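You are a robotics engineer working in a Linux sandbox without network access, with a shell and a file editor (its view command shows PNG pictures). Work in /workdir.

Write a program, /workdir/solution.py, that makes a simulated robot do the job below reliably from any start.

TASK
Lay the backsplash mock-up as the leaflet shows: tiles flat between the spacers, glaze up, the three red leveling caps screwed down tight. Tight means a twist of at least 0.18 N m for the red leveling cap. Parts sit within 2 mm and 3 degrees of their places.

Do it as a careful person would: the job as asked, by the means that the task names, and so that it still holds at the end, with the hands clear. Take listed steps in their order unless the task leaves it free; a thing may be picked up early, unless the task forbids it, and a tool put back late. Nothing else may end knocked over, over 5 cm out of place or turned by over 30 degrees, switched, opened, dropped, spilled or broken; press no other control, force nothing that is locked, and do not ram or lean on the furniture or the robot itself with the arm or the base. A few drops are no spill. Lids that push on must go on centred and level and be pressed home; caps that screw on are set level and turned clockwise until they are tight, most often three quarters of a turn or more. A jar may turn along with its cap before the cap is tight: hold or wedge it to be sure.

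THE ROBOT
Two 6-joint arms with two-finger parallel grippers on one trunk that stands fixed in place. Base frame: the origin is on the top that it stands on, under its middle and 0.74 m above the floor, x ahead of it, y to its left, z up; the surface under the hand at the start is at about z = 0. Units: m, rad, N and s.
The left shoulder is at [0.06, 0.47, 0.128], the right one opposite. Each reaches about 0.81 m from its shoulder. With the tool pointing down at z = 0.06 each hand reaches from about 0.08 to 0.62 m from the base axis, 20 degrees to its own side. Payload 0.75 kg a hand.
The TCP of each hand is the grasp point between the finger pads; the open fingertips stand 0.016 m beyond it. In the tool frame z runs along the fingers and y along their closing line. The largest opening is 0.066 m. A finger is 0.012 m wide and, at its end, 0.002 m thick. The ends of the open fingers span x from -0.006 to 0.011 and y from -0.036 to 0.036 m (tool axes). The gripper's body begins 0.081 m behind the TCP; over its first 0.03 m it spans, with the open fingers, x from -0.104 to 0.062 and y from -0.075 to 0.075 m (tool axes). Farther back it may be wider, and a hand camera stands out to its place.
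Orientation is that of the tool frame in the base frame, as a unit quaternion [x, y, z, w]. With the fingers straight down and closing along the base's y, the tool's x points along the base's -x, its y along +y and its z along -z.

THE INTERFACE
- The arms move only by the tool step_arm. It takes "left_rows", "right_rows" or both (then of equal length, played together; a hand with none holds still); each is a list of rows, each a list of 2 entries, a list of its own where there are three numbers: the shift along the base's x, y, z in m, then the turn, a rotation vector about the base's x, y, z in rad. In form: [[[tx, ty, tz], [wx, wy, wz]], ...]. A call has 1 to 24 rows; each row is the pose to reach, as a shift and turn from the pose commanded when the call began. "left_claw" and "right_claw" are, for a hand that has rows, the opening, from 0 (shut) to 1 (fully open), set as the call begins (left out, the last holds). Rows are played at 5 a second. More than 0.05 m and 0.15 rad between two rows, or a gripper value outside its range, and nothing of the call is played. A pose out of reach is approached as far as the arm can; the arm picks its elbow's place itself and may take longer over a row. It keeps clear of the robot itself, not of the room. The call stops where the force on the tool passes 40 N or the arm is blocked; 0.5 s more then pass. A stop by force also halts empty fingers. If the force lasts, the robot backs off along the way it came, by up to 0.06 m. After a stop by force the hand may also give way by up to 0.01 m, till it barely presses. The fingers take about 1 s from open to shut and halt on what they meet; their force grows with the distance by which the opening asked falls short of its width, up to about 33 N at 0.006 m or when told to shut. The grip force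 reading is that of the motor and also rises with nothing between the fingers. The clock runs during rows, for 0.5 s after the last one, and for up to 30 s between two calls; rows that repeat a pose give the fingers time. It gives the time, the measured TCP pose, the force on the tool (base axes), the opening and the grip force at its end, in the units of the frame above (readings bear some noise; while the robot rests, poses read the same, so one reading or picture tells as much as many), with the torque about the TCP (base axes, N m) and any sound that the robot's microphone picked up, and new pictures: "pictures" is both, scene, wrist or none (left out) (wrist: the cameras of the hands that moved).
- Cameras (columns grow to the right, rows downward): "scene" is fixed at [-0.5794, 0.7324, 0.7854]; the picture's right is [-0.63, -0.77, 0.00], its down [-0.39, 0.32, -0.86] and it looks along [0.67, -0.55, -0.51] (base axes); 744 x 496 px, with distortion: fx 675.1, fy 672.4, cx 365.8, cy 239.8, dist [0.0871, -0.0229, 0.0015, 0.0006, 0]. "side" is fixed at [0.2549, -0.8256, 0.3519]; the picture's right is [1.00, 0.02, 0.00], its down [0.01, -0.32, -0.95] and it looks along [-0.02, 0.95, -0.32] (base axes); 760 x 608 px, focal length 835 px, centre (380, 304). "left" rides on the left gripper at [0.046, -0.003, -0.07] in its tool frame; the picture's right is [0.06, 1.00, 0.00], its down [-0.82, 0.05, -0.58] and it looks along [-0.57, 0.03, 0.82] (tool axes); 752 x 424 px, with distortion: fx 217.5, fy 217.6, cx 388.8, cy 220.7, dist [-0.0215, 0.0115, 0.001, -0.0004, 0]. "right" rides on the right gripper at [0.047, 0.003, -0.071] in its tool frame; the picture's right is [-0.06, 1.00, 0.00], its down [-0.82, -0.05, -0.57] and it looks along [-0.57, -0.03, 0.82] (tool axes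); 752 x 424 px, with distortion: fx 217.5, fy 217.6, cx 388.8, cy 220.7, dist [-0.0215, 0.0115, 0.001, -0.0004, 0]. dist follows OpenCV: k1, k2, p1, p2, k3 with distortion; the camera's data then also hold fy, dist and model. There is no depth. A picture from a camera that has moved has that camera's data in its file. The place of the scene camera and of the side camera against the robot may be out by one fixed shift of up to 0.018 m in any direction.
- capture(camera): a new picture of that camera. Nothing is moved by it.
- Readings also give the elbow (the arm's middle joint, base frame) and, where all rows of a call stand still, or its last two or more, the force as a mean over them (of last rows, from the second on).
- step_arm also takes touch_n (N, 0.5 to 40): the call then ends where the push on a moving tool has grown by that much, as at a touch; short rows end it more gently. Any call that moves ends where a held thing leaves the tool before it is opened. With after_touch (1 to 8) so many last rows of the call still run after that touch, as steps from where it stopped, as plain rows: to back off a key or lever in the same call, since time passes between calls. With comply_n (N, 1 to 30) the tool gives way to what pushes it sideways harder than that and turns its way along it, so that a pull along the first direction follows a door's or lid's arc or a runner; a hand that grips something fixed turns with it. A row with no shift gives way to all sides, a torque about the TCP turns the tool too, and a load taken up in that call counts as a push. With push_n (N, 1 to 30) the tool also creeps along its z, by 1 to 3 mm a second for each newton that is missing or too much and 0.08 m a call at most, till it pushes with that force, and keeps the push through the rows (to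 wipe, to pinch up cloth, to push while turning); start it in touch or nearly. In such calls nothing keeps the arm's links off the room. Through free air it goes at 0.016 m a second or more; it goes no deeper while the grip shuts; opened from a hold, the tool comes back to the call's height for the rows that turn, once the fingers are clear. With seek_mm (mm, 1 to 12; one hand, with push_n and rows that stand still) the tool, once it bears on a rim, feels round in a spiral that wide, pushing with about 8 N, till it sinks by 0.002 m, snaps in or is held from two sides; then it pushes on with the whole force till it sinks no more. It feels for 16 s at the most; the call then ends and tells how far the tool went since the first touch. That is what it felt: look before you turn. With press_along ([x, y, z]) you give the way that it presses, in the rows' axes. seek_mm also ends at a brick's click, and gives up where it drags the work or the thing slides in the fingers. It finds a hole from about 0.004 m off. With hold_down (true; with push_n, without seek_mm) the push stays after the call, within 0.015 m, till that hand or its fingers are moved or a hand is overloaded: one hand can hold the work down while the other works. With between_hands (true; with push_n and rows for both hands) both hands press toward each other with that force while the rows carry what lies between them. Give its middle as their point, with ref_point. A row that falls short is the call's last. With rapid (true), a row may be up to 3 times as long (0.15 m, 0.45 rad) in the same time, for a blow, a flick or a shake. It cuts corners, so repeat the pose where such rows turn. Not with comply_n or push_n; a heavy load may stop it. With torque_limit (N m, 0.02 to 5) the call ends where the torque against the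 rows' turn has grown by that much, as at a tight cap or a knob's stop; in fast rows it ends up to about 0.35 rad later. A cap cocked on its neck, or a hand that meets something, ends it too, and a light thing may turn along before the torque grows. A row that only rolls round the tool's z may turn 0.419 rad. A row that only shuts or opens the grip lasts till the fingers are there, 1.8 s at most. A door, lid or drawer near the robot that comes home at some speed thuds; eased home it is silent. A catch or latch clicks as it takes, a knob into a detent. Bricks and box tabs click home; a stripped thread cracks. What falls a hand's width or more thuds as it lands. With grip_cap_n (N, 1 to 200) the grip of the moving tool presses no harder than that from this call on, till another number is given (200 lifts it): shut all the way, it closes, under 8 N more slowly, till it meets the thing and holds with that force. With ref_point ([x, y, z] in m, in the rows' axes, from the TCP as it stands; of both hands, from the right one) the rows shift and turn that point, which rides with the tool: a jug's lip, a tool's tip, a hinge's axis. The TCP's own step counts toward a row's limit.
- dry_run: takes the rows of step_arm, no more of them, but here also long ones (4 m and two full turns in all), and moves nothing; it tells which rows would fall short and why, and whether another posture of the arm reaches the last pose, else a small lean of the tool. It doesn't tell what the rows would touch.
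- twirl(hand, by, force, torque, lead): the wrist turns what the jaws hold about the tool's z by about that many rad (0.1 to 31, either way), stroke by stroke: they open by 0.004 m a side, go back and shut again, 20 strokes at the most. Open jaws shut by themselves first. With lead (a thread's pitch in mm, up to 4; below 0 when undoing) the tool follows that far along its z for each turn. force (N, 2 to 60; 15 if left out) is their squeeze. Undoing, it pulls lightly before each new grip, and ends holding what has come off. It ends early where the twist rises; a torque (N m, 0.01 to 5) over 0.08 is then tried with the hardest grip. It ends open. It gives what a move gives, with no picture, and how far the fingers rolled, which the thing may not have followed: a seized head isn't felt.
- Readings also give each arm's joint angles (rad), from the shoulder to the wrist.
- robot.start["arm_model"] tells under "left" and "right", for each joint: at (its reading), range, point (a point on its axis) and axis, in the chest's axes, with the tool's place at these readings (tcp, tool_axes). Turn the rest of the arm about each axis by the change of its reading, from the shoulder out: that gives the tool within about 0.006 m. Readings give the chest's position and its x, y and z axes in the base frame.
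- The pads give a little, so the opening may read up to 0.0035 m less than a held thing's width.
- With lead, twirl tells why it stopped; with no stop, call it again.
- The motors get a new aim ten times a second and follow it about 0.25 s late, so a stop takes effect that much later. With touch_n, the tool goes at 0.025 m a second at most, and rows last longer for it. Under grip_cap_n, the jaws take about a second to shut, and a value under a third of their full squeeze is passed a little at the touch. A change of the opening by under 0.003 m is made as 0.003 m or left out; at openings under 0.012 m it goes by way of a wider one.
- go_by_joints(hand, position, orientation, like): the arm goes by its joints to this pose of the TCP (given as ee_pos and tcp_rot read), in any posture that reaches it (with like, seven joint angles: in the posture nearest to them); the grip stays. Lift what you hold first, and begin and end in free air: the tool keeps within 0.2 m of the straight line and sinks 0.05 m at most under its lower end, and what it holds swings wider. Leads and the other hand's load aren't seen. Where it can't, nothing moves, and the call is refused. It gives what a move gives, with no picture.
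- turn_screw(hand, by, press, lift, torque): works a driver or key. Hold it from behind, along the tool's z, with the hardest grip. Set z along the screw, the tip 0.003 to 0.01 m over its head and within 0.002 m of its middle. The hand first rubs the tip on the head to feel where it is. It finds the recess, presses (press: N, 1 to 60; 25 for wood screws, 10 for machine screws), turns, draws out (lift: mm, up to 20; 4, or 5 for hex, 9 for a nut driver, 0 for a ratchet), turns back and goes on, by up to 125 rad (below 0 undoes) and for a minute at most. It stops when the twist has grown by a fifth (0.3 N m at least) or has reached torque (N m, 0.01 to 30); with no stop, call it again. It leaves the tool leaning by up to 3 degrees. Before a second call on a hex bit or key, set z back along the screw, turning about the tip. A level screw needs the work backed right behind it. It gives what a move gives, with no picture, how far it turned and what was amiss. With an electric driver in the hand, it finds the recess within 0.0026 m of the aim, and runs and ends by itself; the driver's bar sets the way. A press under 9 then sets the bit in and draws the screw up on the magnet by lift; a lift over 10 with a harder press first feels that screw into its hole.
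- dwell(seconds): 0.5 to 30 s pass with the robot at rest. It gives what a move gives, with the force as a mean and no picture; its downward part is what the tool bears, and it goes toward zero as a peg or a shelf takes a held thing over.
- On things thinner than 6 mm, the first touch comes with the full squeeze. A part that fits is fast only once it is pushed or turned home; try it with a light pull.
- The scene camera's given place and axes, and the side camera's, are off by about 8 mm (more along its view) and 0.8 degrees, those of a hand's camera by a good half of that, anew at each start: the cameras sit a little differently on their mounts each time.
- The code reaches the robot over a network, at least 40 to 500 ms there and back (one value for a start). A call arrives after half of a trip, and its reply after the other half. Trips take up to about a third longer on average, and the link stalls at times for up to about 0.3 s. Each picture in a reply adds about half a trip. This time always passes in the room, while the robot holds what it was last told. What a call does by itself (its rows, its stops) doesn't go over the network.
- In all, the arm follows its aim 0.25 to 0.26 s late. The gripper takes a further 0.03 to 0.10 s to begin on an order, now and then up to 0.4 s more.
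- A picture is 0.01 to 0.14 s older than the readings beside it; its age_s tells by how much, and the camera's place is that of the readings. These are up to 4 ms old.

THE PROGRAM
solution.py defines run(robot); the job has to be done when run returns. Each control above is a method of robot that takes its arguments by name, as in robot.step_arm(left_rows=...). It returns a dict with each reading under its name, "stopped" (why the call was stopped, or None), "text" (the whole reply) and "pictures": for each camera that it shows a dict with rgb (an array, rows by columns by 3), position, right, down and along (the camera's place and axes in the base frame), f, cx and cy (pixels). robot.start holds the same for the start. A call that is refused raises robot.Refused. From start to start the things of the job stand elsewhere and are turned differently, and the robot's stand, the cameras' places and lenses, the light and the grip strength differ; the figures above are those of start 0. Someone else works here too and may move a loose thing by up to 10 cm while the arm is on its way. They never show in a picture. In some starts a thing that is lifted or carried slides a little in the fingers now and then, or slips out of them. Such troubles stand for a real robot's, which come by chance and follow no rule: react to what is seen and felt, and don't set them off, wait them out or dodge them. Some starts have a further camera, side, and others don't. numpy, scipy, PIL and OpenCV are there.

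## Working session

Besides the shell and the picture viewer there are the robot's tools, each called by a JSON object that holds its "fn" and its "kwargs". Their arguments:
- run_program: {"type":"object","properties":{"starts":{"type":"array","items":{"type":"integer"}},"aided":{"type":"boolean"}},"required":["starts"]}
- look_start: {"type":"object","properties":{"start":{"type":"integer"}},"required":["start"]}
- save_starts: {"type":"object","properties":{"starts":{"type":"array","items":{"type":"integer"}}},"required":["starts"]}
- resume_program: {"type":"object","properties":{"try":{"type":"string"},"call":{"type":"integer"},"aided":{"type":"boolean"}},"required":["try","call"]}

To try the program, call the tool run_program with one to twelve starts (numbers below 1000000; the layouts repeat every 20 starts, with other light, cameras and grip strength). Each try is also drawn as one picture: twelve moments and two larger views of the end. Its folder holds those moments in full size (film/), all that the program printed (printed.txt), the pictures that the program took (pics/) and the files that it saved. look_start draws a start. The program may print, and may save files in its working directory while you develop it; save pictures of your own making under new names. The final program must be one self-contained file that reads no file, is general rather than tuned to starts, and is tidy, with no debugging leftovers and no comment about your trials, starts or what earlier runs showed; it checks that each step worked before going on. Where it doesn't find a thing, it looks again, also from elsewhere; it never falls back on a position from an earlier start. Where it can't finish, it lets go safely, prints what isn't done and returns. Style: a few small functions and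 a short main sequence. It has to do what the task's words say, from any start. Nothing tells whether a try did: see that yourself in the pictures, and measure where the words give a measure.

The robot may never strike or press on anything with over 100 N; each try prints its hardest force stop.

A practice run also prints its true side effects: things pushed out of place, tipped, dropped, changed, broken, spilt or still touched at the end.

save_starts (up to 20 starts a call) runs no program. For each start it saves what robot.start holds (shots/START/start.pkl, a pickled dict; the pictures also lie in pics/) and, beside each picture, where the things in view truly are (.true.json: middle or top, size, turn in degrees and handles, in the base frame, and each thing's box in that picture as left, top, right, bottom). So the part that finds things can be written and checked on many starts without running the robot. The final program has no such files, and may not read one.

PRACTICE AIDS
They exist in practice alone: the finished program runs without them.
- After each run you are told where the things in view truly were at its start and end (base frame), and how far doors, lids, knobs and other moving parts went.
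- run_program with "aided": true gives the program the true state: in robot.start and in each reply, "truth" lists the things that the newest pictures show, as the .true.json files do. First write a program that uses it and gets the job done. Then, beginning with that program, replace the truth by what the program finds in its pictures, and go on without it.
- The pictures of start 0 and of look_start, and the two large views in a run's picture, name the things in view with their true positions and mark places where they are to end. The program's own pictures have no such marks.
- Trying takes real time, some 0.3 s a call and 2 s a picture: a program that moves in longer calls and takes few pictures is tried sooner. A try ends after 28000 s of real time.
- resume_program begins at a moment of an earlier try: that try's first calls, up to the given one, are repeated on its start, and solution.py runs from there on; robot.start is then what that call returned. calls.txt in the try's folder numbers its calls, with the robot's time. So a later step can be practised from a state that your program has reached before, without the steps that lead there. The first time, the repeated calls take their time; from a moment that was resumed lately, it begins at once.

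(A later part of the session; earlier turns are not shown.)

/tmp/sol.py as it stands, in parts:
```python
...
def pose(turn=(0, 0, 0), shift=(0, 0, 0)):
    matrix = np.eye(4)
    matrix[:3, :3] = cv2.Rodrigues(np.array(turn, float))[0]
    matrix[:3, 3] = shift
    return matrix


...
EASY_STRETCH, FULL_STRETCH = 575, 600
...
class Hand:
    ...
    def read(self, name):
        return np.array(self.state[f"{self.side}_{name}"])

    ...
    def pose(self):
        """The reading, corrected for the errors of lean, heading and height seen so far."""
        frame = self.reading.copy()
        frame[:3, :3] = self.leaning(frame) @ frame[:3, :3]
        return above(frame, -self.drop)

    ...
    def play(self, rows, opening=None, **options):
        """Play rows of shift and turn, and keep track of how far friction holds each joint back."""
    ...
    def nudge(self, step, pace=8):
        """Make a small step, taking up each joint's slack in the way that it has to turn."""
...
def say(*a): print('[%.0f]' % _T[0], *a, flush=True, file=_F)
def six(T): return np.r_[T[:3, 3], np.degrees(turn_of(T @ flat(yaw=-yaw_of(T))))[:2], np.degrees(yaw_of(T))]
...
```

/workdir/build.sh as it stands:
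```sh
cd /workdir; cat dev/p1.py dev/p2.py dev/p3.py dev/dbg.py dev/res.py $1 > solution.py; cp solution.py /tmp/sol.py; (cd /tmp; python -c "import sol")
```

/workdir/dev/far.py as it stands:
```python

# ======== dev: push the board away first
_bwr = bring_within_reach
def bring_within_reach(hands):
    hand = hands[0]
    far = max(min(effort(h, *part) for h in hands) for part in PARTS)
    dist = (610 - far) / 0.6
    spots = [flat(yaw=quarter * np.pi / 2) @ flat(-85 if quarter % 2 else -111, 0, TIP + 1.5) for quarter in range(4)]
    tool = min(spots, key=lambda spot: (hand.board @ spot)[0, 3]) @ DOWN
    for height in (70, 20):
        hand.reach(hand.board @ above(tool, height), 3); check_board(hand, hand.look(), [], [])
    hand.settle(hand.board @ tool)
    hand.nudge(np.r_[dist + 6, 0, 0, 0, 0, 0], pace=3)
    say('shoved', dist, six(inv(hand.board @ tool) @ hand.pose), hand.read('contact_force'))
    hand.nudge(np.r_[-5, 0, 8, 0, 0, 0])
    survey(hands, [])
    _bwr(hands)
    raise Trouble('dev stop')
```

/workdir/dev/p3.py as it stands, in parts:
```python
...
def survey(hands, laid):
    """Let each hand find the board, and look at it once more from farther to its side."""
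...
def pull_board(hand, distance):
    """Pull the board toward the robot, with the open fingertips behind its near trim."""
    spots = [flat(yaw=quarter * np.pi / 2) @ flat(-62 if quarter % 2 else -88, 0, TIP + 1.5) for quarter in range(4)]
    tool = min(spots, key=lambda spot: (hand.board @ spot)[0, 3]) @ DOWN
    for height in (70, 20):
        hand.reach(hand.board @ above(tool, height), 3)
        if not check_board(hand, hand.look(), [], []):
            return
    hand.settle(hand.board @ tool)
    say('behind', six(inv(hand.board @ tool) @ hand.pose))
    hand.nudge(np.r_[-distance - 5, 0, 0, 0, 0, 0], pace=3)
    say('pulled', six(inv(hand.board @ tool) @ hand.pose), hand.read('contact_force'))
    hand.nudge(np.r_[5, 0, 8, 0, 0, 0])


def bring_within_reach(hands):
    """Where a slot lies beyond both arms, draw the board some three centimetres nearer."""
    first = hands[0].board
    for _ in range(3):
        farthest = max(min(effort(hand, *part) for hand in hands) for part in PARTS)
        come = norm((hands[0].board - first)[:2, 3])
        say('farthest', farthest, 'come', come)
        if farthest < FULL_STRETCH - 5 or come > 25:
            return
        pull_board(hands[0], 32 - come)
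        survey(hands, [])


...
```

```bash
cd /workdir && for r in runs/027_*; do echo $r; grep -e shoved -e behind -e pulled -e farthest $r/say.txt; done; grep -A3 -e "n1[0-9]" runs/027_start63/moves.txt | cut -c1-220 | tail -42
```

```text
runs/027_start63
[45] shoved 24.726391252127467 [-3.2 -8.9 -0.3 -0.6  0.9  0.5] [-14.3  15.6   8.6]
[69] farthest 595.7911704010769 come 0.0
[80] behind [ 0.2  0.0  0.8 -0.0  0.2  0.2]
[84] pulled [ 5.5 11.8 -1.2  0.3 -1.1 -0.8] [13.8 -8.5 -1.0]
[108] farthest 594.1091591342978 come 2.2588599434142482
runs/027_start70
[38] shoved 29.128568463520047 [-4.1 -7.0 -0.1 -0.6  1.5  0.3] [-14.4  14.4   6.6]
[58] farthest 594.1156524200287 come 0.0
runs/027_start72
[40] shoved 37.96753317875149 [-8.1 -8.0 -0.7 -0.2  1.9  0.2] [-16.0  16.2   9.4]
[60] farthest 592.2241667241744 come 0.0
runs/027_start76
[44] shoved 40.81177022802649 [-5.2 -9.0 -0.5 -0.7  2.0  0.5] [-17.6  16.2  12.6]
[65] farthest 584.8135283306668 come 0.0
[45] c21 l n12 cmd [32.3 -1.6  2.8 -0.3 -0.4 -0.1] got [ 4.1 -8.4  0.9  0.5  1.1 -0.4] lag [-1.0  1.0 -1.0 -1.0 -1.0 -1.0] F [-14.3  15.6   8.6] st562   
[46] c22 l n3 cmd [-8.3  0.9 20.6 -0.6 -0.3 -0.1] got [-0.3  0.5  0.3  0.1  0.1 -0.1] lag [ 1.0 -1.0  1.0 -1.0  1.0  1.0] F [ -1.1 -11.4  -4.2] st562   
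[49] c23 l n8 cmd [ 1.6 -3.3 95.8 -0.7 -0.3  0.0] got [ 21.8   4.2 102.6  -0.9  -1.2   0.5] lag [ 0.9 -0.6 -1.0 -1.0  1.0  0.3] F [-3.2  4.4 -2.9] st592   
[52] c24 l n9 cmd [-23.4 299.5  79.3   0.2   0.2  -7.8] got [-21.4 293.7  91.8  -1.5  -0.1  -7.9] lag [-1.0 -1.0  1.0 -1.0  1.0 -1.0] F [ 3.0 -3.5  0.4] st428   
--
[84] c40 l n14 cmd [-37.1  -2.3  15.3  -1.6  -0.6   0.0] got [-6.9 11.0  2.0 -0.2 -1.4  0.9] lag [ 1.0 -1.0  1.0  1.0  1.0  1.0] F [13.8 -8.5 -1.0] st542   
[86] c41 l n3 cmd [ 9.0 -2.4 11.9 -0.7 -0.3  0.1] got [-23.2 -11.3   7.3  -0.4   1.0  -1.1] lag [-1.0 -0.8 -1.0 -1.0  1.0 -1.0] F [ 0.6  0.7 -2.5] st544   
[88] c42 l n7 cmd [ 0.1 -0.2 85.7 -0.2 -0.1  0.0] got [ 2.2 -3.3 84.3  0.0 -0.0  0.1] lag [-1.0 -1.0 -1.0 -0.9  1.0 -1.0] F [-0.2  0.2 -2.5] st572   
[91] c43 l n9 cmd [  7.8 296.6  89.7   0.6   0.0  -7.6] got [  9.4 289.7 106.2  -1.4  -0.2  -7.3] lag [-1.0 -1.0  1.0 -1.0  1.0 -1.0] F [ 2.8 -2.8  1.3] st431   
```

```bash
cd /workdir && python - <<'EOF'
p='dev/p3.py';s=open(p).read()
a=s.index("    say('behind'");b=s.index("def bring_within_reach")
s=s[:a]+'''    say('behind', six(inv(hand.board @ tool) @ hand.pose))
    start, ahead = hand.pose[0, 3], np.r_[1.0, 0, 0, 0, 0, 0]
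    for pulled in range(6, 85, 6):
        stopped = hand.play([-3 * ahead, -6 * ahead])
        say('pulled', pulled, six(inv(hand.board @ tool) @ hand.pose), hand.read('contact_force'))
        if stopped or start - hand.pose[0, 3] > distance + 4:
            break
    if not stopped:
        hand.nudge(ahead * (pulled - (start - hand.pose[0, 3])))
    say('eased', six(inv(hand.board @ tool) @ hand.pose), hand.read('contact_force'))


'''+s[b:]
s=s.replace("if farthest < FULL_STRETCH - 5 or come > 25:","if farthest < FULL_STRETCH or come > 22:")
s=s.replace("pull_board(hands[0], 32 - come)","pull_board(hands[0], 30 - come)")
open(p,'w').write(s)
p='dev/far.py';s=open(p).read()
a=s.index("    hand.nudge(np.r_[dist");b=s.index("    survey(hands, [])")
s=s[:a]+'''    start, ahead = hand.pose[0, 3], np.r_[-1.0, 0, 0, 0, 0, 0]
    for pulled in range(6, 125, 6):
        stopped = hand.play([-3 * ahead, -6 * ahead])
        say('shoved', pulled, six(inv(hand.board @ tool) @ hand.pose), hand.read('contact_force'))
        if stopped or hand.pose[0, 3] - start > dist + 4:
            break
    if not stopped:
        hand.nudge(ahead * (pulled + (start - hand.pose[0, 3])))
'''+s[b:]
open(p,'w').write(s)
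EOF
sh build.sh dev/far.py
```

```text
(no output)
```

{"fn": "run_program", "kwargs": {"starts": [70,63,76], "aided": true}}

```text
start 70: the program ran to its end; ended at 120 s after 86 calls; force stops 0; side effects: none; picture: runs/028_start70/film.png
truly, at the start (base frame, m): tile backer board middle [0.334, 0.006, 0.032], turned 2.0 degrees; white field tile middle [0.268, 0.366, 0.021], turned -90.0 degrees; white field tile middle [0.268, 0.234, 0.021], turned -90.0 degrees; white field tile middle [0.35, 0.234, 0.021], turned -90.0 degrees; white field tile middle [0.432, 0.366, 0.021], turned -90.0 degrees; green accent tile middle [0.35, 0.366, 0.021], turned -90.0 degrees; green half tile middle [0.392, -0.232, 0.021], turned 15.0 degrees; green half tile middle [0.391, -0.307, 0.021], turned -81.0 degrees; red leveling cap middle [0.29, -0.206, 0.026], turned -81.0 degrees; red leveling cap middle [0.301, -0.277, 0.026], turned -81.0 degrees; red leveling cap middle [0.311, -0.348, 0.026], turned -81.0 degrees; small tile carrier middle [0.345, -0.271, 0.008], turned -81.0 degrees; black accent tile middle [0.432, 0.234, 0.021], turned -90.0 degrees; wide tile carrier middle [0.35, 0.3, 0.008], turned -90.0 degrees; tile leaflet middle [0.619, -0.003, 0.133], turned -89.0 degrees; orange crew t-shirt middle [0.557, -0.418, 0.044], its own corners (two of the hem, then the upper outer ends) [[0.463, -0.425, 0.003], [0.567, -0.399, 0.002], [0.476, -0.546, 0.012], [0.488, -0.358, 0.001]], the middle of its top edge [0.667, -0.449, 0.005], 12% lying open
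truly, at the end (base frame, m): tile backer board middle [0.333, 0.005, 0.032], turned 3.0 degrees; white field tile middle [0.268, 0.366, 0.021], turned -90.0 degrees; white field tile middle [0.268, 0.234, 0.021], turned -90.0 degrees; white field tile middle [0.35, 0.234, 0.021], turned -90.0 degrees; white field tile middle [0.432, 0.366, 0.021], turned -90.0 degrees; green accent tile middle [0.35, 0.366, 0.021], turned -90.0 degrees; green half tile middle [0.392, -0.232, 0.021], turned 15.0 degrees; green half tile middle [0.391, -0.307, 0.021], turned -81.0 degrees; red leveling cap middle [0.29, -0.206, 0.026], turned -81.0 degrees; red leveling cap middle [0.301, -0.277, 0.026], turned -81.0 degrees; red leveling cap middle [0.311, -0.348, 0.026], turned -81.0 degrees; wide tile carrier middle [0.35, 0.3, 0.008], turned -90.0 degrees; small tile carrier middle [0.345, -0.271, 0.008], turned -81.0 degrees; black accent tile middle [0.432, 0.234, 0.021], turned -90.0 degrees; orange crew t-shirt middle [0.557, -0.418, 0.044], its own corners (two of the hem, then the upper outer ends) [[0.463, -0.425, 0.003], [0.567, -0.399, 0.002], [0.476, -0.546, 0.012], [0.488, -0.358, 0.001]], the middle of its top edge [0.667, -0.449, 0.005], 12% lying open
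Not done: white tile, white tile, green accent tile, green half tile, green half tile, white tile, white tile, leveling cap, leveling cap, leveling cap - dev stop

start 63: the program ran to its end; ended at 153 s after 88 calls; force stops 0; side effects: none; picture: runs/028_start63/film.png
truly, at the start (base frame, m): tile backer board middle [0.352, 0.003, 0.032], turned -83.0 degrees; white field tile middle [0.268, 0.366, 0.021], turned -90.0 degrees; white field tile middle [0.268, 0.234, 0.021], turned -90.0 degrees; white field tile middle [0.35, 0.234, 0.021], turned -90.0 degrees; white field tile middle [0.432, 0.366, 0.021], turned -90.0 degrees; green accent tile middle [0.35, 0.366, 0.021], turned -90.0 degrees; green half tile middle [0.349, -0.238, 0.021], turned 118.0 degrees; green half tile middle [0.385, -0.331, 0.021], turned -79.0 degrees; red leveling cap middle [0.278, -0.235, 0.026], turned -79.0 degrees; red leveling cap middle [0.293, -0.305, 0.026], turned -79.0 degrees; red leveling cap middle [0.324, -0.361, 0.026], turned -15.0 degrees; black accent tile middle [0.432, 0.234, 0.021], turned -90.0 degrees; small tile carrier middle [0.337, -0.296, 0.008], turned -79.0 degrees; wide tile carrier middle [0.35, 0.3, 0.008], turned -90.0 degrees; tile leaflet middle [0.605, -0.019, 0.133], turned -91.0 degrees; orange crew t-shirt middle [0.557, -0.418, 0.044], its own corners (two of the hem, then the upper outer ends) [[0.463, -0.425, 0.003], [0.567, -0.399, 0.002], [0.476, -0.546, 0.012], [0.488, -0.358, 0.001]], the middle of its top edge [0.667, -0.449, 0.005], 12% lying open
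truly, at the end (base frame, m): tile backer board middle [0.355, 0.0, 0.032], turned -82.0 degrees; white field tile middle [0.268, 0.366, 0.021], turned -90.0 degrees; white field tile middle [0.268, 0.234, 0.021], turned -90.0 degrees; white field tile middle [0.35, 0.234, 0.021], turned -90.0 degrees; white field tile middle [0.432, 0.366, 0.021], turned -90.0 degrees; green accent tile middle [0.35, 0.366, 0.021], turned -90.0 degrees; green half tile middle [0.349, -0.238, 0.021], turned 118.0 degrees; green half tile middle [0.385, -0.331, 0.021], turned -79.0 degrees; red leveling cap middle [0.278, -0.235, 0.026], turned -79.0 degrees; red leveling cap middle [0.293, -0.305, 0.026], turned -79.0 degrees; red leveling cap middle [0.324, -0.361, 0.026], turned -15.0 degrees; small tile carrier middle [0.337, -0.296, 0.008], turned -79.0 degrees; wide tile carrier middle [0.35, 0.3, 0.008], turned -90.0 degrees; black accent tile middle [0.432, 0.234, 0.021], turned -90.0 degrees; orange crew t-shirt middle [0.557, -0.418, 0.044], its own corners (two of the hem, then the upper outer ends) [[0.463, -0.425, 0.003], [0.567, -0.399, 0.002], [0.476, -0.546, 0.012], [0.488, -0.358, 0.001]], the middle of its top edge [0.667, -0.449, 0.005], 12% lying open; tile leaflet middle [0.605, -0.019, 0.133], turned -91.0 degrees
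Not done: white tile, white tile, green accent tile, green half tile, green half tile, white tile, white tile, leveling cap, leveling cap, leveling cap - dev stop

start 76: the program ran to its end; ended at 121 s after 85 calls; force stops 0; side effects: none; picture: runs/028_start76/film.png
truly, at the start (base frame, m): tile backer board middle [0.318, 0.018, 0.032], turned -2.0 degrees; white field tile middle [0.267, 0.373, 0.021], turned -99.0 degrees; white field tile middle [0.246, 0.243, 0.021], turned -99.0 degrees; white field tile middle [0.327, 0.23, 0.021], turned -99.0 degrees; white field tile middle [0.429, 0.347, 0.021], turned -99.0 degrees; green accent tile middle [0.348, 0.36, 0.021], turned -99.0 degrees; green half tile middle [0.39, -0.244, 0.021], turned -6.0 degrees; green half tile middle [0.361, -0.31, 0.021], turned -108.0 degrees; red leveling cap middle [0.333, -0.181, 0.026], turned 173.0 degrees; red leveling cap middle [0.293, -0.243, 0.026], turned -108.0 degrees; red leveling cap middle [0.272, -0.312, 0.026], turned -108.0 degrees; small tile carrier middle [0.336, -0.257, 0.008], turned -108.0 degrees; black accent tile middle [0.408, 0.217, 0.021], turned -99.0 degrees; wide tile carrier middle [0.337, 0.295, 0.008], turned -99.0 degrees; tile leaflet middle [0.606, 0.024, 0.133], turned -96.0 degrees; orange crew t-shirt middle [0.557, -0.418, 0.044], its own corners (two of the hem, then the upper outer ends) [[0.463, -0.425, 0.003], [0.567, -0.399, 0.002], [0.476, -0.546, 0.012], [0.488, -0.358, 0.001]], the middle of its top edge [0.667, -0.449, 0.005], 12% lying open
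truly, at the end (base frame, m): tile backer board middle [0.35, 0.01, 0.032], turned -2.0 degrees; white field tile middle [0.267, 0.373, 0.021], turned -99.0 degrees; white field tile middle [0.246, 0.243, 0.021], turned -99.0 degrees; white field tile middle [0.327, 0.23, 0.021], turned -99.0 degrees; white field tile middle [0.429, 0.347, 0.021], turned -99.0 degrees; green accent tile middle [0.348, 0.36, 0.021], turned -99.0 degrees; green half tile middle [0.39, -0.244, 0.021], turned -6.0 degrees; green half tile middle [0.361, -0.31, 0.021], turned -108.0 degrees; red leveling cap middle [0.333, -0.181, 0.026], turned 173.0 degrees; red leveling cap middle [0.293, -0.243, 0.026], turned -108.0 degrees; red leveling cap middle [0.272, -0.312, 0.026], turned -108.0 degrees; wide tile carrier middle [0.337, 0.295, 0.008], turned -99.0 degrees; small tile carrier middle [0.336, -0.257, 0.008], turned -108.0 degrees; black accent tile middle [0.408, 0.217, 0.021], turned -99.0 degrees; orange crew t-shirt middle [0.557, -0.418, 0.044], its own corners (two of the hem, then the upper outer ends) [[0.463, -0.425, 0.003], [0.567, -0.399, 0.002], [0.476, -0.546, 0.012], [0.488, -0.358, 0.001]], the middle of its top edge [0.667, -0.449, 0.005], 12% lying open; tile leaflet middle [0.606, 0.024, 0.133], turned -96.0 degrees
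Not done: white tile, white tile, green accent tile, green half tile, green half tile, white tile, white tile, leveling cap, leveling cap, leveling cap - dev stop
```

```bash
cd /workdir && for r in runs/028_*; do echo $r; grep -e shoved -e behind -e pulled -e farthest -e eased -e STOP $r/say.txt; done
```

```text
runs/028_start63
[41] shoved 6 [-0.1  0.5  0.5 -0.1 -0.1  0.7] [-4.8  9.6  9.4]
[42] shoved 12 [-1.4 -2.1  0.4 -0.1 -0.0  1.4] [-5.7  9.3  8.2]
[44] shoved 18 [-2.3 -3.6  0.3 -0.3  0.1  1.7] [-7.6 10.4  9.9]
[45] shoved 24 [-2.7 -5.7  0.1 -0.5  0.4  1.3] [-10.4  12.2  11.4]
[46] shoved 30 [-2.9 -7.3  0.0 -0.5  0.8  1.2] [-13.4  15.8  12.0]
[48] shoved 36 [-2.9 -9.6 -0.1 -0.7  1.0  0.9] [-13.8  14.6  12.0]
[49] shoved 42 [ -3.4 -11.8  -0.3  -0.8   1.4   0.8] [-16.2  18.5  14.2]
[50] shoved 48 [ -4.2 -14.7  -0.2  -0.8   1.6   1.0] [-18.5  18.8  12.9]
[52] shoved 54 [ -5.3 -16.9  -0.3  -0.8   1.6   1.1] [-20.0  17.0  12.2]
[53] shoved 60 [ -8.5 -21.1  -0.1  -0.4   1.6   1.3] [-20.0  15.8  12.3]
[54] shoved 66 [-10.5 -23.3   0.1  -0.3   1.7   1.5] [-20.1  14.2  13.8]
[56] shoved 72 [-14.5 -26.3   0.0  -0.3   1.8   1.9] [-20.6  13.5  11.7]
[57] shoved 78 [-19.0 -29.7   0.1  -0.1   1.8   2.1] [-20.3  12.0  11.2]
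[58] shoved 84 [-21.9 -31.1  -0.1   0.0   1.9   2.4] [-21.5  11.6  11.5]
[60] shoved 90 [-25.7 -32.9   0.0   0.0   1.7   2.6] [-20.9  12.7  11.2]
[61] shoved 96 [-30.5 -35.5  -0.1   0.1   1.8   2.9] [-21.7  12.5  11.2]
[86] farthest 605.1607773128161 come 0.0
[100] behind [ 0.9 -0.4  0.7  0.1 -0.2  0.2]
[102] pulled 6 [ 1.0 -0.4  0.7  0.5 -0.5  0.2] [ 4.7 -8.4  8.8]
[103] pulled 12 [ 1.4  0.8  0.2  0.7 -0.7 -0.1] [ 7.5 -8.5  6.3]
[104] pulled 18 [ 3.5  2.8  0.4  0.8 -1.0 -0.2] [ 8.4 -8.9  9.5]
[106] pulled 24 [ 3.5  3.5  0.4  1.1 -1.3 -0.3] [ 12.5 -12.3   6.0]
[107] pulled 30 [ 3.6  4.9  0.2  1.2 -1.5 -0.5] [ 14.6 -14.3   5.5]
[108] pulled 36 [ 4.3  7.1  0.2  1.2 -1.8 -0.7] [ 16.1 -14.1   4.5]
[110] pulled 42 [ 5.7  9.7  0.3  1.1 -2.0 -0.9] [ 15.8 -12.5   6.1]
[111] pulled 48 [ 7.5 11.8  0.4  1.0 -2.0 -1.0] [ 16.2 -12.4   5.9]
[112] pulled 54 [10.8 13.6  0.4  0.9 -2.1 -1.1] [ 16.6 -10.7   7.7]
[113] pulled 60 [14.0 15.4  0.4  0.8 -2.2 -1.3] [16.9 -9.1  7.2]
[115] pulled 66 [19.2 17.2  0.3  0.6 -2.2 -1.3] [16.5 -9.5  5.9]
[116] pulled 72 [22.6 17.9  0.6  0.3 -2.2 -1.4] [15.6 -6.7  5.7]
[117] pulled 78 [27.9 19.3  0.7  0.2 -2.1 -1.7] [16.9 -7.4  4.8]
[119] pulled 84 [31.0 19.5  0.9  0.2 -2.2 -2.1] [16.5 -5.8  6.8]
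[121] eased [28.2  3.6  0.4 -0.3 -0.3  0.4] [-6.1 13.7 15.1]
[143] farthest 597.4033628466271 come 26.894240267811643
runs/028_start70
[34] shoved 6 [-0.9 -0.9  0.5  0.0  0.0  0.2] [-3.8  7.1  2.6]
[35] shoved 12 [-1.9 -1.4  0.6  0.1  0.2  0.3] [-4.3  4.7  3.4]
[36] shoved 18 [-3.2 -3.0  0.2 -0.1  0.5  0.5] [-7.6  9.7  5.9]
[37] shoved 24 [-3.5 -3.5 -0.1 -0.4  0.7  0.5] [-9.1 12.3  6.9]
[38] shoved 30 [-3.2 -4.1 -0.4 -0.6  0.9  0.5] [-11.5  14.3   7.6]
[39] shoved 36 [-3.5 -5.2 -0.5 -0.7  1.4  0.5] [-14.6  15.8   9.7]
[40] shoved 42 [-4.5 -7.9 -0.5 -0.7  1.6  0.5] [-15.6  15.1   9.0]
[41] shoved 48 [ -7.0 -10.7  -0.5  -0.5   1.6   0.6] [-16.0  12.8   9.0]
[42] shoved 54 [-11.1 -13.4  -0.1  -0.2   1.6   1.0] [-16.4  12.0   8.7]
[43] shoved 60 [-13.9 -15.4  -0.3  -0.1   1.7   1.1] [-17.1  13.0   9.3]
[44] shoved 66 [-17.7 -16.9   0.1  -0.1   1.7   1.3] [-16.9   8.3   5.4]
[45] shoved 72 [-23.3 -18.3  -0.1  -0.0   1.8   1.6] [-16.5  10.2   5.6]
[46] shoved 78 [-28.6 -19.4   0.0  -0.1   1.8   1.7] [-17.4   8.7   6.3]
[47] shoved 84 [-33.6 -20.7  -0.2  -0.1   1.8   1.8] [-16.6   7.2   6.2]
[68] farthest 618.888316273696 come 0.0
[78] behind [ 1.2 -0.2  0.7  0.1  0.1  0.2]
[80] pulled 6 [ 1.2 -0.1  0.8  0.1  0.1  0.1] [ 2.6 -4.2  8.1]
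[80] pulled 12 [ 1.3  0.3  0.6  0.5 -0.2 -0.1] [ 6.7 -8.6  7.4]
[82] pulled 18 [ 3.1  2.7  0.5  0.2 -0.4 -0.6] [ 6.9 -6.6  6.2]
[82] pulled 24 [ 2.9  3.1  0.4  0.7 -0.6 -0.6] [  9.6 -10.4   5.6]
[84] pulled 30 [ 2.9  3.6  0.3  0.9 -1.0 -0.7] [ 12.5 -13.9   3.5]
[84] pulled 36 [ 4.0  7.3  0.2  0.7 -1.2 -0.8] [ 13.8 -12.4   4.0]
[86] pulled 42 [ 5.1  8.1  0.1  0.6 -1.4 -0.8] [ 14.9 -11.9   5.2]
[86] pulled 48 [ 9.7 10.0  0.4  0.4 -1.5 -0.9] [ 15.8 -10.3   5.2]
[88] pulled 54 [13.4 11.4  0.4  0.4 -1.6 -0.9] [15.9 -9.2  4.9]
[88] pulled 60 [17.4 12.4  0.5  0.3 -1.7 -1.0] [15.7 -8.3  5.6]
[90] pulled 66 [21.8 12.8  0.6  0.1 -1.8 -1.2] [15.1 -7.9  6.1]
[90] pulled 72 [26.8 13.2  0.6  0.1 -1.8 -1.3] [16.5 -6.5  4.6]
[92] pulled 78 [31.5 13.5  0.8  0.1 -1.8 -1.5] [16.3 -6.5  4.4]
[92] pulled 84 [35.2 13.8  0.4  0.3 -1.9 -1.9] [15.2 -3.2  5.0]
[95] eased [32.7  1.1  0.6 -0.1 -0.3  0.3] [-5.0  9.8  9.4]
[113] farthest 591.6725618539607 come 33.167058497863486
runs/028_start76
[36] shoved 6 [-1.4 -1.3  0.3  0.2  0.1 -0.1] [-4.7  6.4  3.1]
[37] shoved 12 [-3.5 -2.0  0.1  0.3  0.3 -0.1] [-4.8  7.5  5.1]
[38] shoved 18 [-3.6 -2.2  0.2 -0.0  0.6 -0.1] [-8.1  9.8  6.3]
[39] shoved 24 [-3.8 -3.9 -0.1 -0.1  1.1  0.0] [-11.3  13.0   9.4]
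[40] shoved 30 [-3.7 -5.0 -0.0 -0.2  1.2  0.0] [-13.2  12.9   6.8]
[41] shoved 36 [-4.2 -5.4 -0.0 -0.2  1.5  0.0] [-14.5  13.4   9.2]
[42] shoved 42 [-5.6 -8.2 -0.2 -0.3  1.8  0.2] [-15.9  15.4   9.2]
[43] shoved 48 [ -9.1 -10.4  -0.3  -0.2   1.9   0.5] [-16.2  10.8   6.8]
[44] shoved 54 [-12.5 -11.4  -0.4  -0.2   2.0   0.5] [-17.0  11.3   7.1]
[45] shoved 60 [-18.4 -13.1  -0.4  -0.1   2.0   0.7] [-16.8   8.8   7.2]
[46] shoved 66 [-22.2 -14.0  -0.4   0.0   2.0   0.7] [-17.9  10.5   9.2]
[47] shoved 72 [-28.2 -14.2  -0.6   0.0   2.0   0.9] [-17.8   8.7   6.6]
[48] shoved 78 [-31.2 -15.1  -0.3  -0.1   2.3   1.0] [-18.9  10.3   8.9]
[49] shoved 84 [-37.2 -16.2  -0.3   0.1   2.2   1.2] [-18.5  10.4   9.1]
[50] shoved 90 [-42.3 -17.4  -0.6   0.1   2.3   1.2] [-19.9  10.8  11.1]
[52] shoved 96 [-49.0 -18.2  -0.6   0.1   2.3   1.3] [-16.6   6.9   8.8]
[72] farthest 609.1273706621985 come 0.0
[84] behind [-0.7  0.1  0.2  0.1 -0.1 -0.1]
[85] pulled 6 [ 2.9  1.8 -0.3 -0.2  0.0 -0.3] [ 4.9 -7.7 -0.7]
[86] pulled 12 [ 3.2  3.2 -0.4  0.1 -0.3 -0.3] [ 6.9 -9.2 -1.7]
[87] pulled 18 [ 3.4  4.7 -0.7  0.4 -0.7 -0.2] [  8.9 -10.3  -0.7]
[88] pulled 24 [ 3.4  6.4 -1.4  0.5 -1.0 -0.2] [ 11.3 -11.2  -2.3]
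[89] pulled 30 [ 5.8  7.3 -1.9  0.4 -1.3 -0.1] [ 11.8 -10.0  -2.5]
[90] pulled 36 [ 8.4  7.4 -2.5  0.6 -1.4 -0.3] [ 13.4 -10.6  -1.3]
[91] pulled 42 [11.2  7.7 -2.8  0.5 -1.5 -0.7] [12.9 -7.8 -1.2]
[92] pulled 48 [16.3  7.5 -3.6  0.4 -1.7 -0.9] [13.7 -7.7 -0.2]
[94] pulled 54 [56.2 -4.4 -2.6  0.5 -0.4  0.7] [ 2.2 -5.8 -0.9]
[94] eased [59.4 -2.1 -0.1  0.1 -0.3  0.3] [ 2.4 -7.1 -1.2]
[113] farthest 598.6881751780955 come 13.072458447862916
```

```bash
cd /workdir && sed -i -e "s/(610 - far)/(599 - far)/" -e "/dev stop/d" dev/far.py && sh build.sh dev/far.py && tail -25 solution.py
```

```text
        b = [f for e in mine for f in e['fits'] if f[0] == 'board' and f[-1][2] > .55][-1]
        h.board = levelled(b[-1][0]); h.board[2, 3] = BED_Z
    return hands

# ======== dev: push the board away first
_bwr = bring_within_reach
def bring_within_reach(hands):
    hand = hands[0]
    far = max(min(effort(h, *part) for h in hands) for part in PARTS)
    dist = (599 - far) / 0.6
    spots = [flat(yaw=quarter * np.pi / 2) @ flat(-85 if quarter % 2 else -111, 0, TIP + 1.5) for quarter in range(4)]
    tool = min(spots, key=lambda spot: (hand.board @ spot)[0, 3]) @ DOWN
    for height in (70, 20):
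        hand.reach(hand.board @ above(tool, height), 3); check_board(hand, hand.look(), [], [])
    hand.settle(hand.board @ tool)
    start, ahead = hand.pose[0, 3], np.r_[-1.0, 0, 0, 0, 0, 0]
    for pulled in range(6, 125, 6):
        stopped = hand.play([-3 * ahead, -6 * ahead])
        say('shoved', pulled, six(inv(hand.board @ tool) @ hand.pose), hand.read('contact_force'))
        if stopped or hand.pose[0, 3] - start > dist + 4:
            break
    if not stopped:
        hand.nudge(ahead * (pulled + (start - hand.pose[0, 3])))
    survey(hands, [])
    _bwr(hands)
```

{"fn": "run_program", "kwargs": {"starts": [70,83,76,72,78,75], "aided": true}}

```text
start 70: the program ran to its end; ended at 1335 s after 836 calls; force stops 0; side effects: none; picture: runs/029_start70/film.png
truly, at the start (base frame, m): tile backer board middle [0.334, 0.006, 0.032], turned 2.0 degrees; white field tile middle [0.268, 0.366, 0.021], turned -90.0 degrees; white field tile middle [0.268, 0.234, 0.021], turned -90.0 degrees; white field tile middle [0.35, 0.234, 0.021], turned -90.0 degrees; white field tile middle [0.432, 0.366, 0.021], turned -90.0 degrees; green accent tile middle [0.35, 0.366, 0.021], turned -90.0 degrees; green half tile middle [0.392, -0.232, 0.021], turned 15.0 degrees; green half tile middle [0.391, -0.307, 0.021], turned -81.0 degrees; red leveling cap middle [0.29, -0.206, 0.026], turned -81.0 degrees; red leveling cap middle [0.301, -0.277, 0.026], turned -81.0 degrees; red leveling cap middle [0.311, -0.348, 0.026], turned -81.0 degrees; small tile carrier middle [0.345, -0.271, 0.008], turned -81.0 degrees; black accent tile middle [0.432, 0.234, 0.021], turned -90.0 degrees; wide tile carrier middle [0.35, 0.3, 0.008], turned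 -90.0 degrees; tile leaflet middle [0.619, -0.003, 0.133], turned -89.0 degrees; orange crew t-shirt middle [0.557, -0.418, 0.044], its own corners (two of the hem, then the upper outer ends) [[0.463, -0.425, 0.003], [0.567, -0.399, 0.002], [0.476, -0.546, 0.012], [0.488, -0.358, 0.001]], the middle of its top edge [0.667, -0.449, 0.005], 12% lying open
truly, at the end (base frame, m): tile backer board middle [0.317, 0.005, 0.032], turned 2.0 degrees; white field tile middle [0.268, -0.043, 0.035], turned 3.0 degrees; white field tile middle [0.366, 0.063, 0.035], turned 2.0 degrees; white field tile middle [0.264, 0.058, 0.035], turned 2.0 degrees; white field tile middle [0.37, -0.039, 0.035], turned 2.0 degrees; green accent tile middle [0.317, 0.01, 0.035], turned 2.0 degrees; green half tile middle [0.241, 0.007, 0.035], turned 2.0 degrees; green half tile middle [0.394, 0.012, 0.035], turned 92.0 degrees; red leveling cap middle [0.316, 0.035, 0.056], turned 95.0 degrees; red leveling cap middle [0.369, -0.014, 0.056], turned 142.0 degrees; red leveling cap middle [0.267, -0.018, 0.056], turned 99.0 degrees; wide tile carrier middle [0.35, 0.3, 0.008], turned -90.0 degrees; small tile carrier middle [0.345, -0.271, 0.008], turned -81.0 degrees; black accent tile middle [0.432, 0.234, 0.021], turned -90.0 degrees; orange crew t-shirt middle [0.557, -0.418, 0.044], its own corners (two of the hem, then the upper outer ends) [[0.463, -0.425, 0.003], [0.567, -0.399, 0.002], [0.476, -0.546, 0.012], [0.488, -0.358, 0.001]], the middle of its top edge [0.667, -0.449, 0.005], 12% lying open

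start 83: the program ran to its end; ended at 1330 s after 781 calls; force stops 0; side effects: none; picture: runs/029_start83/film.png
truly, at the start (base frame, m): tile backer board middle [0.352, 0.003, 0.032], turned -83.0 degrees; white field tile middle [0.268, 0.366, 0.021], turned -90.0 degrees; white field tile middle [0.268, 0.234, 0.021], turned -90.0 degrees; white field tile middle [0.35, 0.234, 0.021], turned -90.0 degrees; white field tile middle [0.432, 0.366, 0.021], turned -90.0 degrees; green accent tile middle [0.35, 0.366, 0.021], turned -90.0 degrees; green half tile middle [0.349, -0.238, 0.021], turned 118.0 degrees; green half tile middle [0.385, -0.33, 0.021], turned -79.0 degrees; red leveling cap middle [0.279, -0.235, 0.026], turned -79.0 degrees; red leveling cap middle [0.293, -0.305, 0.026], turned -79.0 degrees; red leveling cap middle [0.324, -0.361, 0.026], turned -15.0 degrees; small tile carrier middle [0.337, -0.296, 0.008], turned -79.0 degrees; black accent tile middle [0.432, 0.234, 0.021], turned -90.0 degrees; wide tile carrier middle [0.35, 0.3, 0.008], turned -90.0 degrees; tile leaflet middle [0.605, -0.019, 0.133], turned -90.0 degrees; orange crew t-shirt middle [0.557, -0.417, 0.044], its own corners (two of the hem, then the upper outer ends) [[0.463, -0.425, 0.003], [0.567, -0.399, 0.002], [0.476, -0.546, 0.012], [0.488, -0.358, 0.001]], the middle of its top edge [0.667, -0.449, 0.005], 12% lying open
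truly, at the end (base frame, m): tile backer board middle [0.331, 0.008, 0.032], turned -79.0 degrees; white field tile middle [0.296, -0.051, 0.035], turned -79.0 degrees; white field tile middle [0.396, -0.031, 0.035], turned -79.0 degrees; white field tile middle [0.377, 0.069, 0.035], turned -79.0 degrees; white field tile middle [0.276, 0.05, 0.035], turned -79.0 degrees; green accent tile middle [0.336, 0.009, 0.035], turned -79.0 degrees; green half tile middle [0.322, 0.084, 0.035], turned 11.0 degrees; green half tile middle [0.351, -0.066, 0.035], turned -169.0 degrees; red leveling cap middle [0.301, 0.054, 0.056], turned 69.0 degrees; red leveling cap middle [0.361, 0.014, 0.056], turned 101.0 degrees; red leveling cap middle [0.321, -0.046, 0.056], turned 160.0 degrees; wide tile carrier middle [0.35, 0.3, 0.008], turned -90.0 degrees; small tile carrier middle [0.337, -0.296, 0.008], turned -79.0 degrees; black accent tile middle [0.432, 0.234, 0.021], turned -90.0 degrees; orange crew t-shirt middle [0.557, -0.417, 0.044], its own corners (two of the hem, then the upper outer ends) [[0.463, -0.425, 0.003], [0.567, -0.399, 0.002], [0.476, -0.546, 0.012], [0.488, -0.358, 0.001]], the middle of its top edge [0.667, -0.449, 0.005], 12% lying open; tile leaflet middle [0.605, -0.019, 0.133], turned -90.0 degrees

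start 76: the program ran to its end; ended at 1323 s after 814 calls; force stops 0; side effects: none; picture: runs/029_start76/film.png
truly, at the start (base frame, m): tile backer board middle [0.318, 0.018, 0.032], turned -2.0 degrees; white field tile middle [0.267, 0.373, 0.021], turned -99.0 degrees; white field tile middle [0.246, 0.243, 0.021], turned -99.0 degrees; white field tile middle [0.327, 0.23, 0.021], turned -99.0 degrees; white field tile middle [0.429, 0.347, 0.021], turned -99.0 degrees; green accent tile middle [0.348, 0.36, 0.021], turned -99.0 degrees; green half tile middle [0.39, -0.244, 0.021], turned -6.0 degrees; green half tile middle [0.361, -0.31, 0.021], turned -108.0 degrees; red leveling cap middle [0.333, -0.181, 0.026], turned 173.0 degrees; red leveling cap middle [0.293, -0.243, 0.026], turned -108.0 degrees; red leveling cap middle [0.272, -0.312, 0.026], turned -108.0 degrees; small tile carrier middle [0.336, -0.257, 0.008], turned -108.0 degrees; black accent tile middle [0.408, 0.217, 0.021], turned -99.0 degrees; wide tile carrier middle [0.337, 0.295, 0.008], turned -99.0 degrees; tile leaflet middle [0.606, 0.024, 0.133], turned -96.0 degrees; orange crew t-shirt middle [0.557, -0.418, 0.044], its own corners (two of the hem, then the upper outer ends) [[0.463, -0.425, 0.003], [0.567, -0.399, 0.002], [0.476, -0.546, 0.012], [0.488, -0.358, 0.001]], the middle of its top edge [0.667, -0.449, 0.005], 12% lying open
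truly, at the end (base frame, m): tile backer board middle [0.341, 0.007, 0.032], turned -5.0 degrees; white field tile middle [0.286, -0.034, 0.035], turned -5.0 degrees; white field tile middle [0.295, 0.068, 0.035], turned -5.0 degrees; white field tile middle [0.396, 0.058, 0.035], turned -5.0 degrees; white field tile middle [0.387, -0.043, 0.035], turned -5.0 degrees; green accent tile middle [0.341, 0.013, 0.035], turned -5.0 degrees; green half tile middle [0.417, 0.006, 0.035], turned -95.0 degrees; green half tile middle [0.265, 0.019, 0.035], turned -95.0 degrees; red leveling cap middle [0.343, 0.038, 0.056], turned -33.0 degrees; red leveling cap middle [0.39, -0.018, 0.056], turned 8.0 degrees; red leveling cap middle [0.288, -0.009, 0.056], turned 73.0 degrees; wide tile carrier middle [0.336, 0.295, 0.008], turned -99.0 degrees; small tile carrier middle [0.332, -0.256, 0.008], turned -107.0 degrees; black accent tile middle [0.407, 0.217, 0.021], turned -99.0 degrees; orange crew t-shirt middle [0.557, -0.418, 0.044], its own corners (two of the hem, then the upper outer ends) [[0.463, -0.425, 0.003], [0.567, -0.399, 0.002], [0.476, -0.546, 0.012], [0.488, -0.358, 0.001]], the middle of its top edge [0.667, -0.449, 0.005], 12% lying open; tile leaflet middle [0.606, 0.024, 0.133], turned -96.0 degrees

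start 72: the program ran to its end; ended at 1030 s after 661 calls; force stops 0; side effects: none; picture: runs/029_start72/film.png
truly, at the start (base frame, m): tile backer board middle [0.331, -0.009, 0.032], turned 173.0 degrees; white field tile middle [0.267, 0.36, 0.021], turned -88.0 degrees; white field tile middle [0.271, 0.228, 0.021], turned -88.0 degrees; white field tile middle [0.353, 0.231, 0.021], turned -88.0 degrees; white field tile middle [0.431, 0.365, 0.021], turned -88.0 degrees; green accent tile middle [0.349, 0.363, 0.021], turned -88.0 degrees; green half tile middle [0.368, -0.237, 0.021], turned -88.0 degrees; green half tile middle [0.371, -0.323, 0.021], turned -88.0 degrees; red leveling cap middle [0.283, -0.21, 0.026], turned -88.0 degrees; red leveling cap middle [0.285, -0.282, 0.026], turned -88.0 degrees; red leveling cap middle [0.286, -0.354, 0.026], turned -88.0 degrees; black accent tile middle [0.435, 0.233, 0.021], turned -88.0 degrees; small tile carrier middle [0.33, -0.281, 0.008], turned -88.0 degrees; wide tile carrier middle [0.351, 0.297, 0.008], turned -88.0 degrees; tile leaflet middle [0.606, 0.02, 0.133], turned -91.0 degrees; orange crew t-shirt middle [0.557, -0.418, 0.044], its own corners (two of the hem, then the upper outer ends) [[0.463, -0.425, 0.003], [0.567, -0.399, 0.002], [0.476, -0.546, 0.012], [0.488, -0.358, 0.001]], the middle of its top edge [0.667, -0.449, 0.005], 12% lying open
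truly, at the end (base frame, m): tile backer board middle [0.323, -0.008, 0.032], turned 174.0 degrees; white field tile middle [0.379, 0.033, 0.035], turned -6.0 degrees; white field tile middle [0.368, -0.069, 0.035], turned -6.0 degrees; white field tile middle [0.267, -0.059, 0.035], turned -6.0 degrees; white field tile middle [0.277, 0.043, 0.035], turned 174.0 degrees; green accent tile middle [0.323, -0.013, 0.035], turned -6.0 degrees; green half tile middle [0.398, -0.021, 0.035], turned 84.0 degrees; green half tile middle [0.247, -0.005, 0.035], turned -96.0 degrees; red leveling cap middle [0.376, 0.008, 0.056], turned 116.0 degrees; red leveling cap middle [0.275, 0.018, 0.056], turned 83.0 degrees; red leveling cap middle [0.32, -0.038, 0.056], turned 77.0 degrees; wide tile carrier middle [0.351, 0.297, 0.008], turned -88.0 degrees; small tile carrier middle [0.33, -0.281, 0.008], turned -88.0 degrees; black accent tile middle [0.435, 0.233, 0.021], turned -88.0 degrees; orange crew t-shirt middle [0.557, -0.418, 0.044], its own corners (two of the hem, then the upper outer ends) [[0.463, -0.425, 0.003], [0.567, -0.399, 0.002], [0.476, -0.546, 0.012], [0.488, -0.358, 0.001]], the middle of its top edge [0.667, -0.449, 0.005], 12% lying open; tile leaflet middle [0.606, 0.02, 0.133], turned -91.0 degrees

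start 78: the program ran to its end; ended at 1113 s after 692 calls; force stops 0; side effects: none; picture: runs/029_start78/film.png
truly, at the start (base frame, m): tile backer board middle [0.314, -0.016, 0.032], turned 179.0 degrees; white field tile middle [0.272, 0.378, 0.021], turned -96.0 degrees; white field tile middle [0.257, 0.247, 0.021], turned -96.0 degrees; white field tile middle [0.339, 0.238, 0.021], turned -96.0 degrees; white field tile middle [0.435, 0.36, 0.021], turned -96.0 degrees; green accent tile middle [0.354, 0.369, 0.021], turned -96.0 degrees; green half tile middle [0.393, -0.25, 0.021], turned -92.0 degrees; green half tile middle [0.39, -0.336, 0.021], turned -92.0 degrees; red leveling cap middle [0.301, -0.199, 0.026], turned -139.0 degrees; red leveling cap middle [0.313, -0.276, 0.026], turned 29.0 degrees; red leveling cap middle [0.303, -0.378, 0.026], turned -69.0 degrees; black accent tile middle [0.42, 0.229, 0.021], turned -96.0 degrees; tile leaflet middle [0.597, 0.006, 0.133], turned -92.0 degrees; wide tile carrier middle [0.346, 0.303, 0.008], turned -96.0 degrees; small tile carrier middle [0.352, -0.291, 0.008], turned -92.0 degrees; orange crew t-shirt middle [0.557, -0.418, 0.044], its own corners (two of the hem, then the upper outer ends) [[0.463, -0.425, 0.003], [0.567, -0.399, 0.002], [0.476, -0.546, 0.012], [0.488, -0.358, 0.001]], the middle of its top edge [0.667, -0.449, 0.005], 12% lying open
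truly, at the end (base frame, m): tile backer board middle [0.31, -0.02, 0.032], turned -180.0 degrees; white field tile middle [0.259, 0.026, 0.035], turned 0.0 degrees; white field tile middle [0.259, -0.076, 0.035], turned 0.0 degrees; white field tile middle [0.36, -0.076, 0.035], turned 0.0 degrees; white field tile middle [0.36, 0.026, 0.035], turned 0.0 degrees; green accent tile middle [0.31, -0.025, 0.035], turned 0.0 degrees; green half tile middle [0.386, -0.025, 0.035], turned 90.0 degrees; green half tile middle [0.233, -0.025, 0.035], turned -90.0 degrees; red leveling cap middle [0.36, 0.001, 0.056], turned 11.0 degrees; red leveling cap middle [0.258, 0.001, 0.056], turned -151.0 degrees; red leveling cap middle [0.31, -0.05, 0.056], turned 103.0 degrees; wide tile carrier middle [0.344, 0.303, 0.008], turned -96.0 degrees; small tile carrier middle [0.352, -0.291, 0.008], turned -92.0 degrees; black accent tile middle [0.419, 0.229, 0.021], turned -96.0 degrees; orange crew t-shirt middle [0.557, -0.418, 0.044], its own corners (two of the hem, then the upper outer ends) [[0.463, -0.425, 0.003], [0.567, -0.399, 0.002], [0.476, -0.546, 0.012], [0.488, -0.358, 0.001]], the middle of its top edge [0.667, -0.449, 0.005], 12% lying open; tile leaflet middle [0.597, 0.006, 0.133], turned -92.0 degrees

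start 75: the program ran to its end; ended at 1258 s after 745 calls; force stops 0; side effects: none; picture: runs/029_start75/film.png
truly, at the start (base frame, m): tile backer board middle [0.335, 0.005, 0.032], turned -93.0 degrees; white field tile middle [0.268, 0.366, 0.021], turned -90.0 degrees; white field tile middle [0.268, 0.234, 0.021], turned -90.0 degrees; white field tile middle [0.35, 0.234, 0.021], turned -90.0 degrees; white field tile middle [0.432, 0.366, 0.021], turned -90.0 degrees; green accent tile middle [0.35, 0.366, 0.021], turned -90.0 degrees; green half tile middle [0.381, -0.25, 0.021], turned -94.0 degrees; green half tile middle [0.382, -0.33, 0.021], turned -5.0 degrees; red leveling cap middle [0.298, -0.215, 0.026], turned -94.0 degrees; red leveling cap middle [0.293, -0.287, 0.026], turned -94.0 degrees; red leveling cap middle [0.288, -0.359, 0.026], turned -94.0 degrees; black accent tile middle [0.432, 0.234, 0.021], turned -90.0 degrees; wide tile carrier middle [0.35, 0.3, 0.008], turned -90.0 degrees; small tile carrier middle [0.338, -0.29, 0.008], turned -94.0 degrees; tile leaflet middle [0.592, -0.041, 0.133], turned -93.0 degrees; orange crew t-shirt middle [0.557, -0.418, 0.044], its own corners (two of the hem, then the upper outer ends) [[0.463, -0.425, 0.003], [0.567, -0.399, 0.002], [0.476, -0.546, 0.012], [0.488, -0.358, 0.001]], the middle of its top edge [0.667, -0.449, 0.005], 12% lying open
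truly, at the end (base frame, m): tile backer board middle [0.363, -0.008, 0.032], turned -95.0 degrees; white field tile middle [0.321, 0.047, 0.035], turned -95.0 degrees; white field tile middle [0.423, 0.037, 0.035], turned -95.0 degrees; white field tile middle [0.414, -0.064, 0.035], turned -95.0 degrees; white field tile middle [0.313, -0.055, 0.035], turned -95.0 degrees; green accent tile middle [0.367, -0.009, 0.035], turned -95.0 degrees; green half tile middle [0.375, 0.067, 0.035], turned -5.0 degrees; green half tile middle [0.361, -0.085, 0.035], turned 85.0 degrees; red leveling cap middle [0.347, 0.044, 0.056], turned 52.0 degrees; red leveling cap middle [0.393, -0.011, 0.056], turned 71.0 degrees; red leveling cap middle [0.338, -0.057, 0.056], turned 71.0 degrees; wide tile carrier middle [0.349, 0.299, 0.008], turned -90.0 degrees; small tile carrier middle [0.333, -0.29, 0.008], turned -95.0 degrees; black accent tile middle [0.432, 0.233, 0.021], turned -90.0 degrees; orange crew t-shirt middle [0.557, -0.418, 0.044], its own corners (two of the hem, then the upper outer ends) [[0.463, -0.425, 0.003], [0.567, -0.399, 0.002], [0.476, -0.546, 0.012], [0.488, -0.358, 0.001]], the middle of its top edge [0.667, -0.449, 0.005], 12% lying open; tile leaflet middle [0.592, -0.041, 0.133], turned -93.0 degrees
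```

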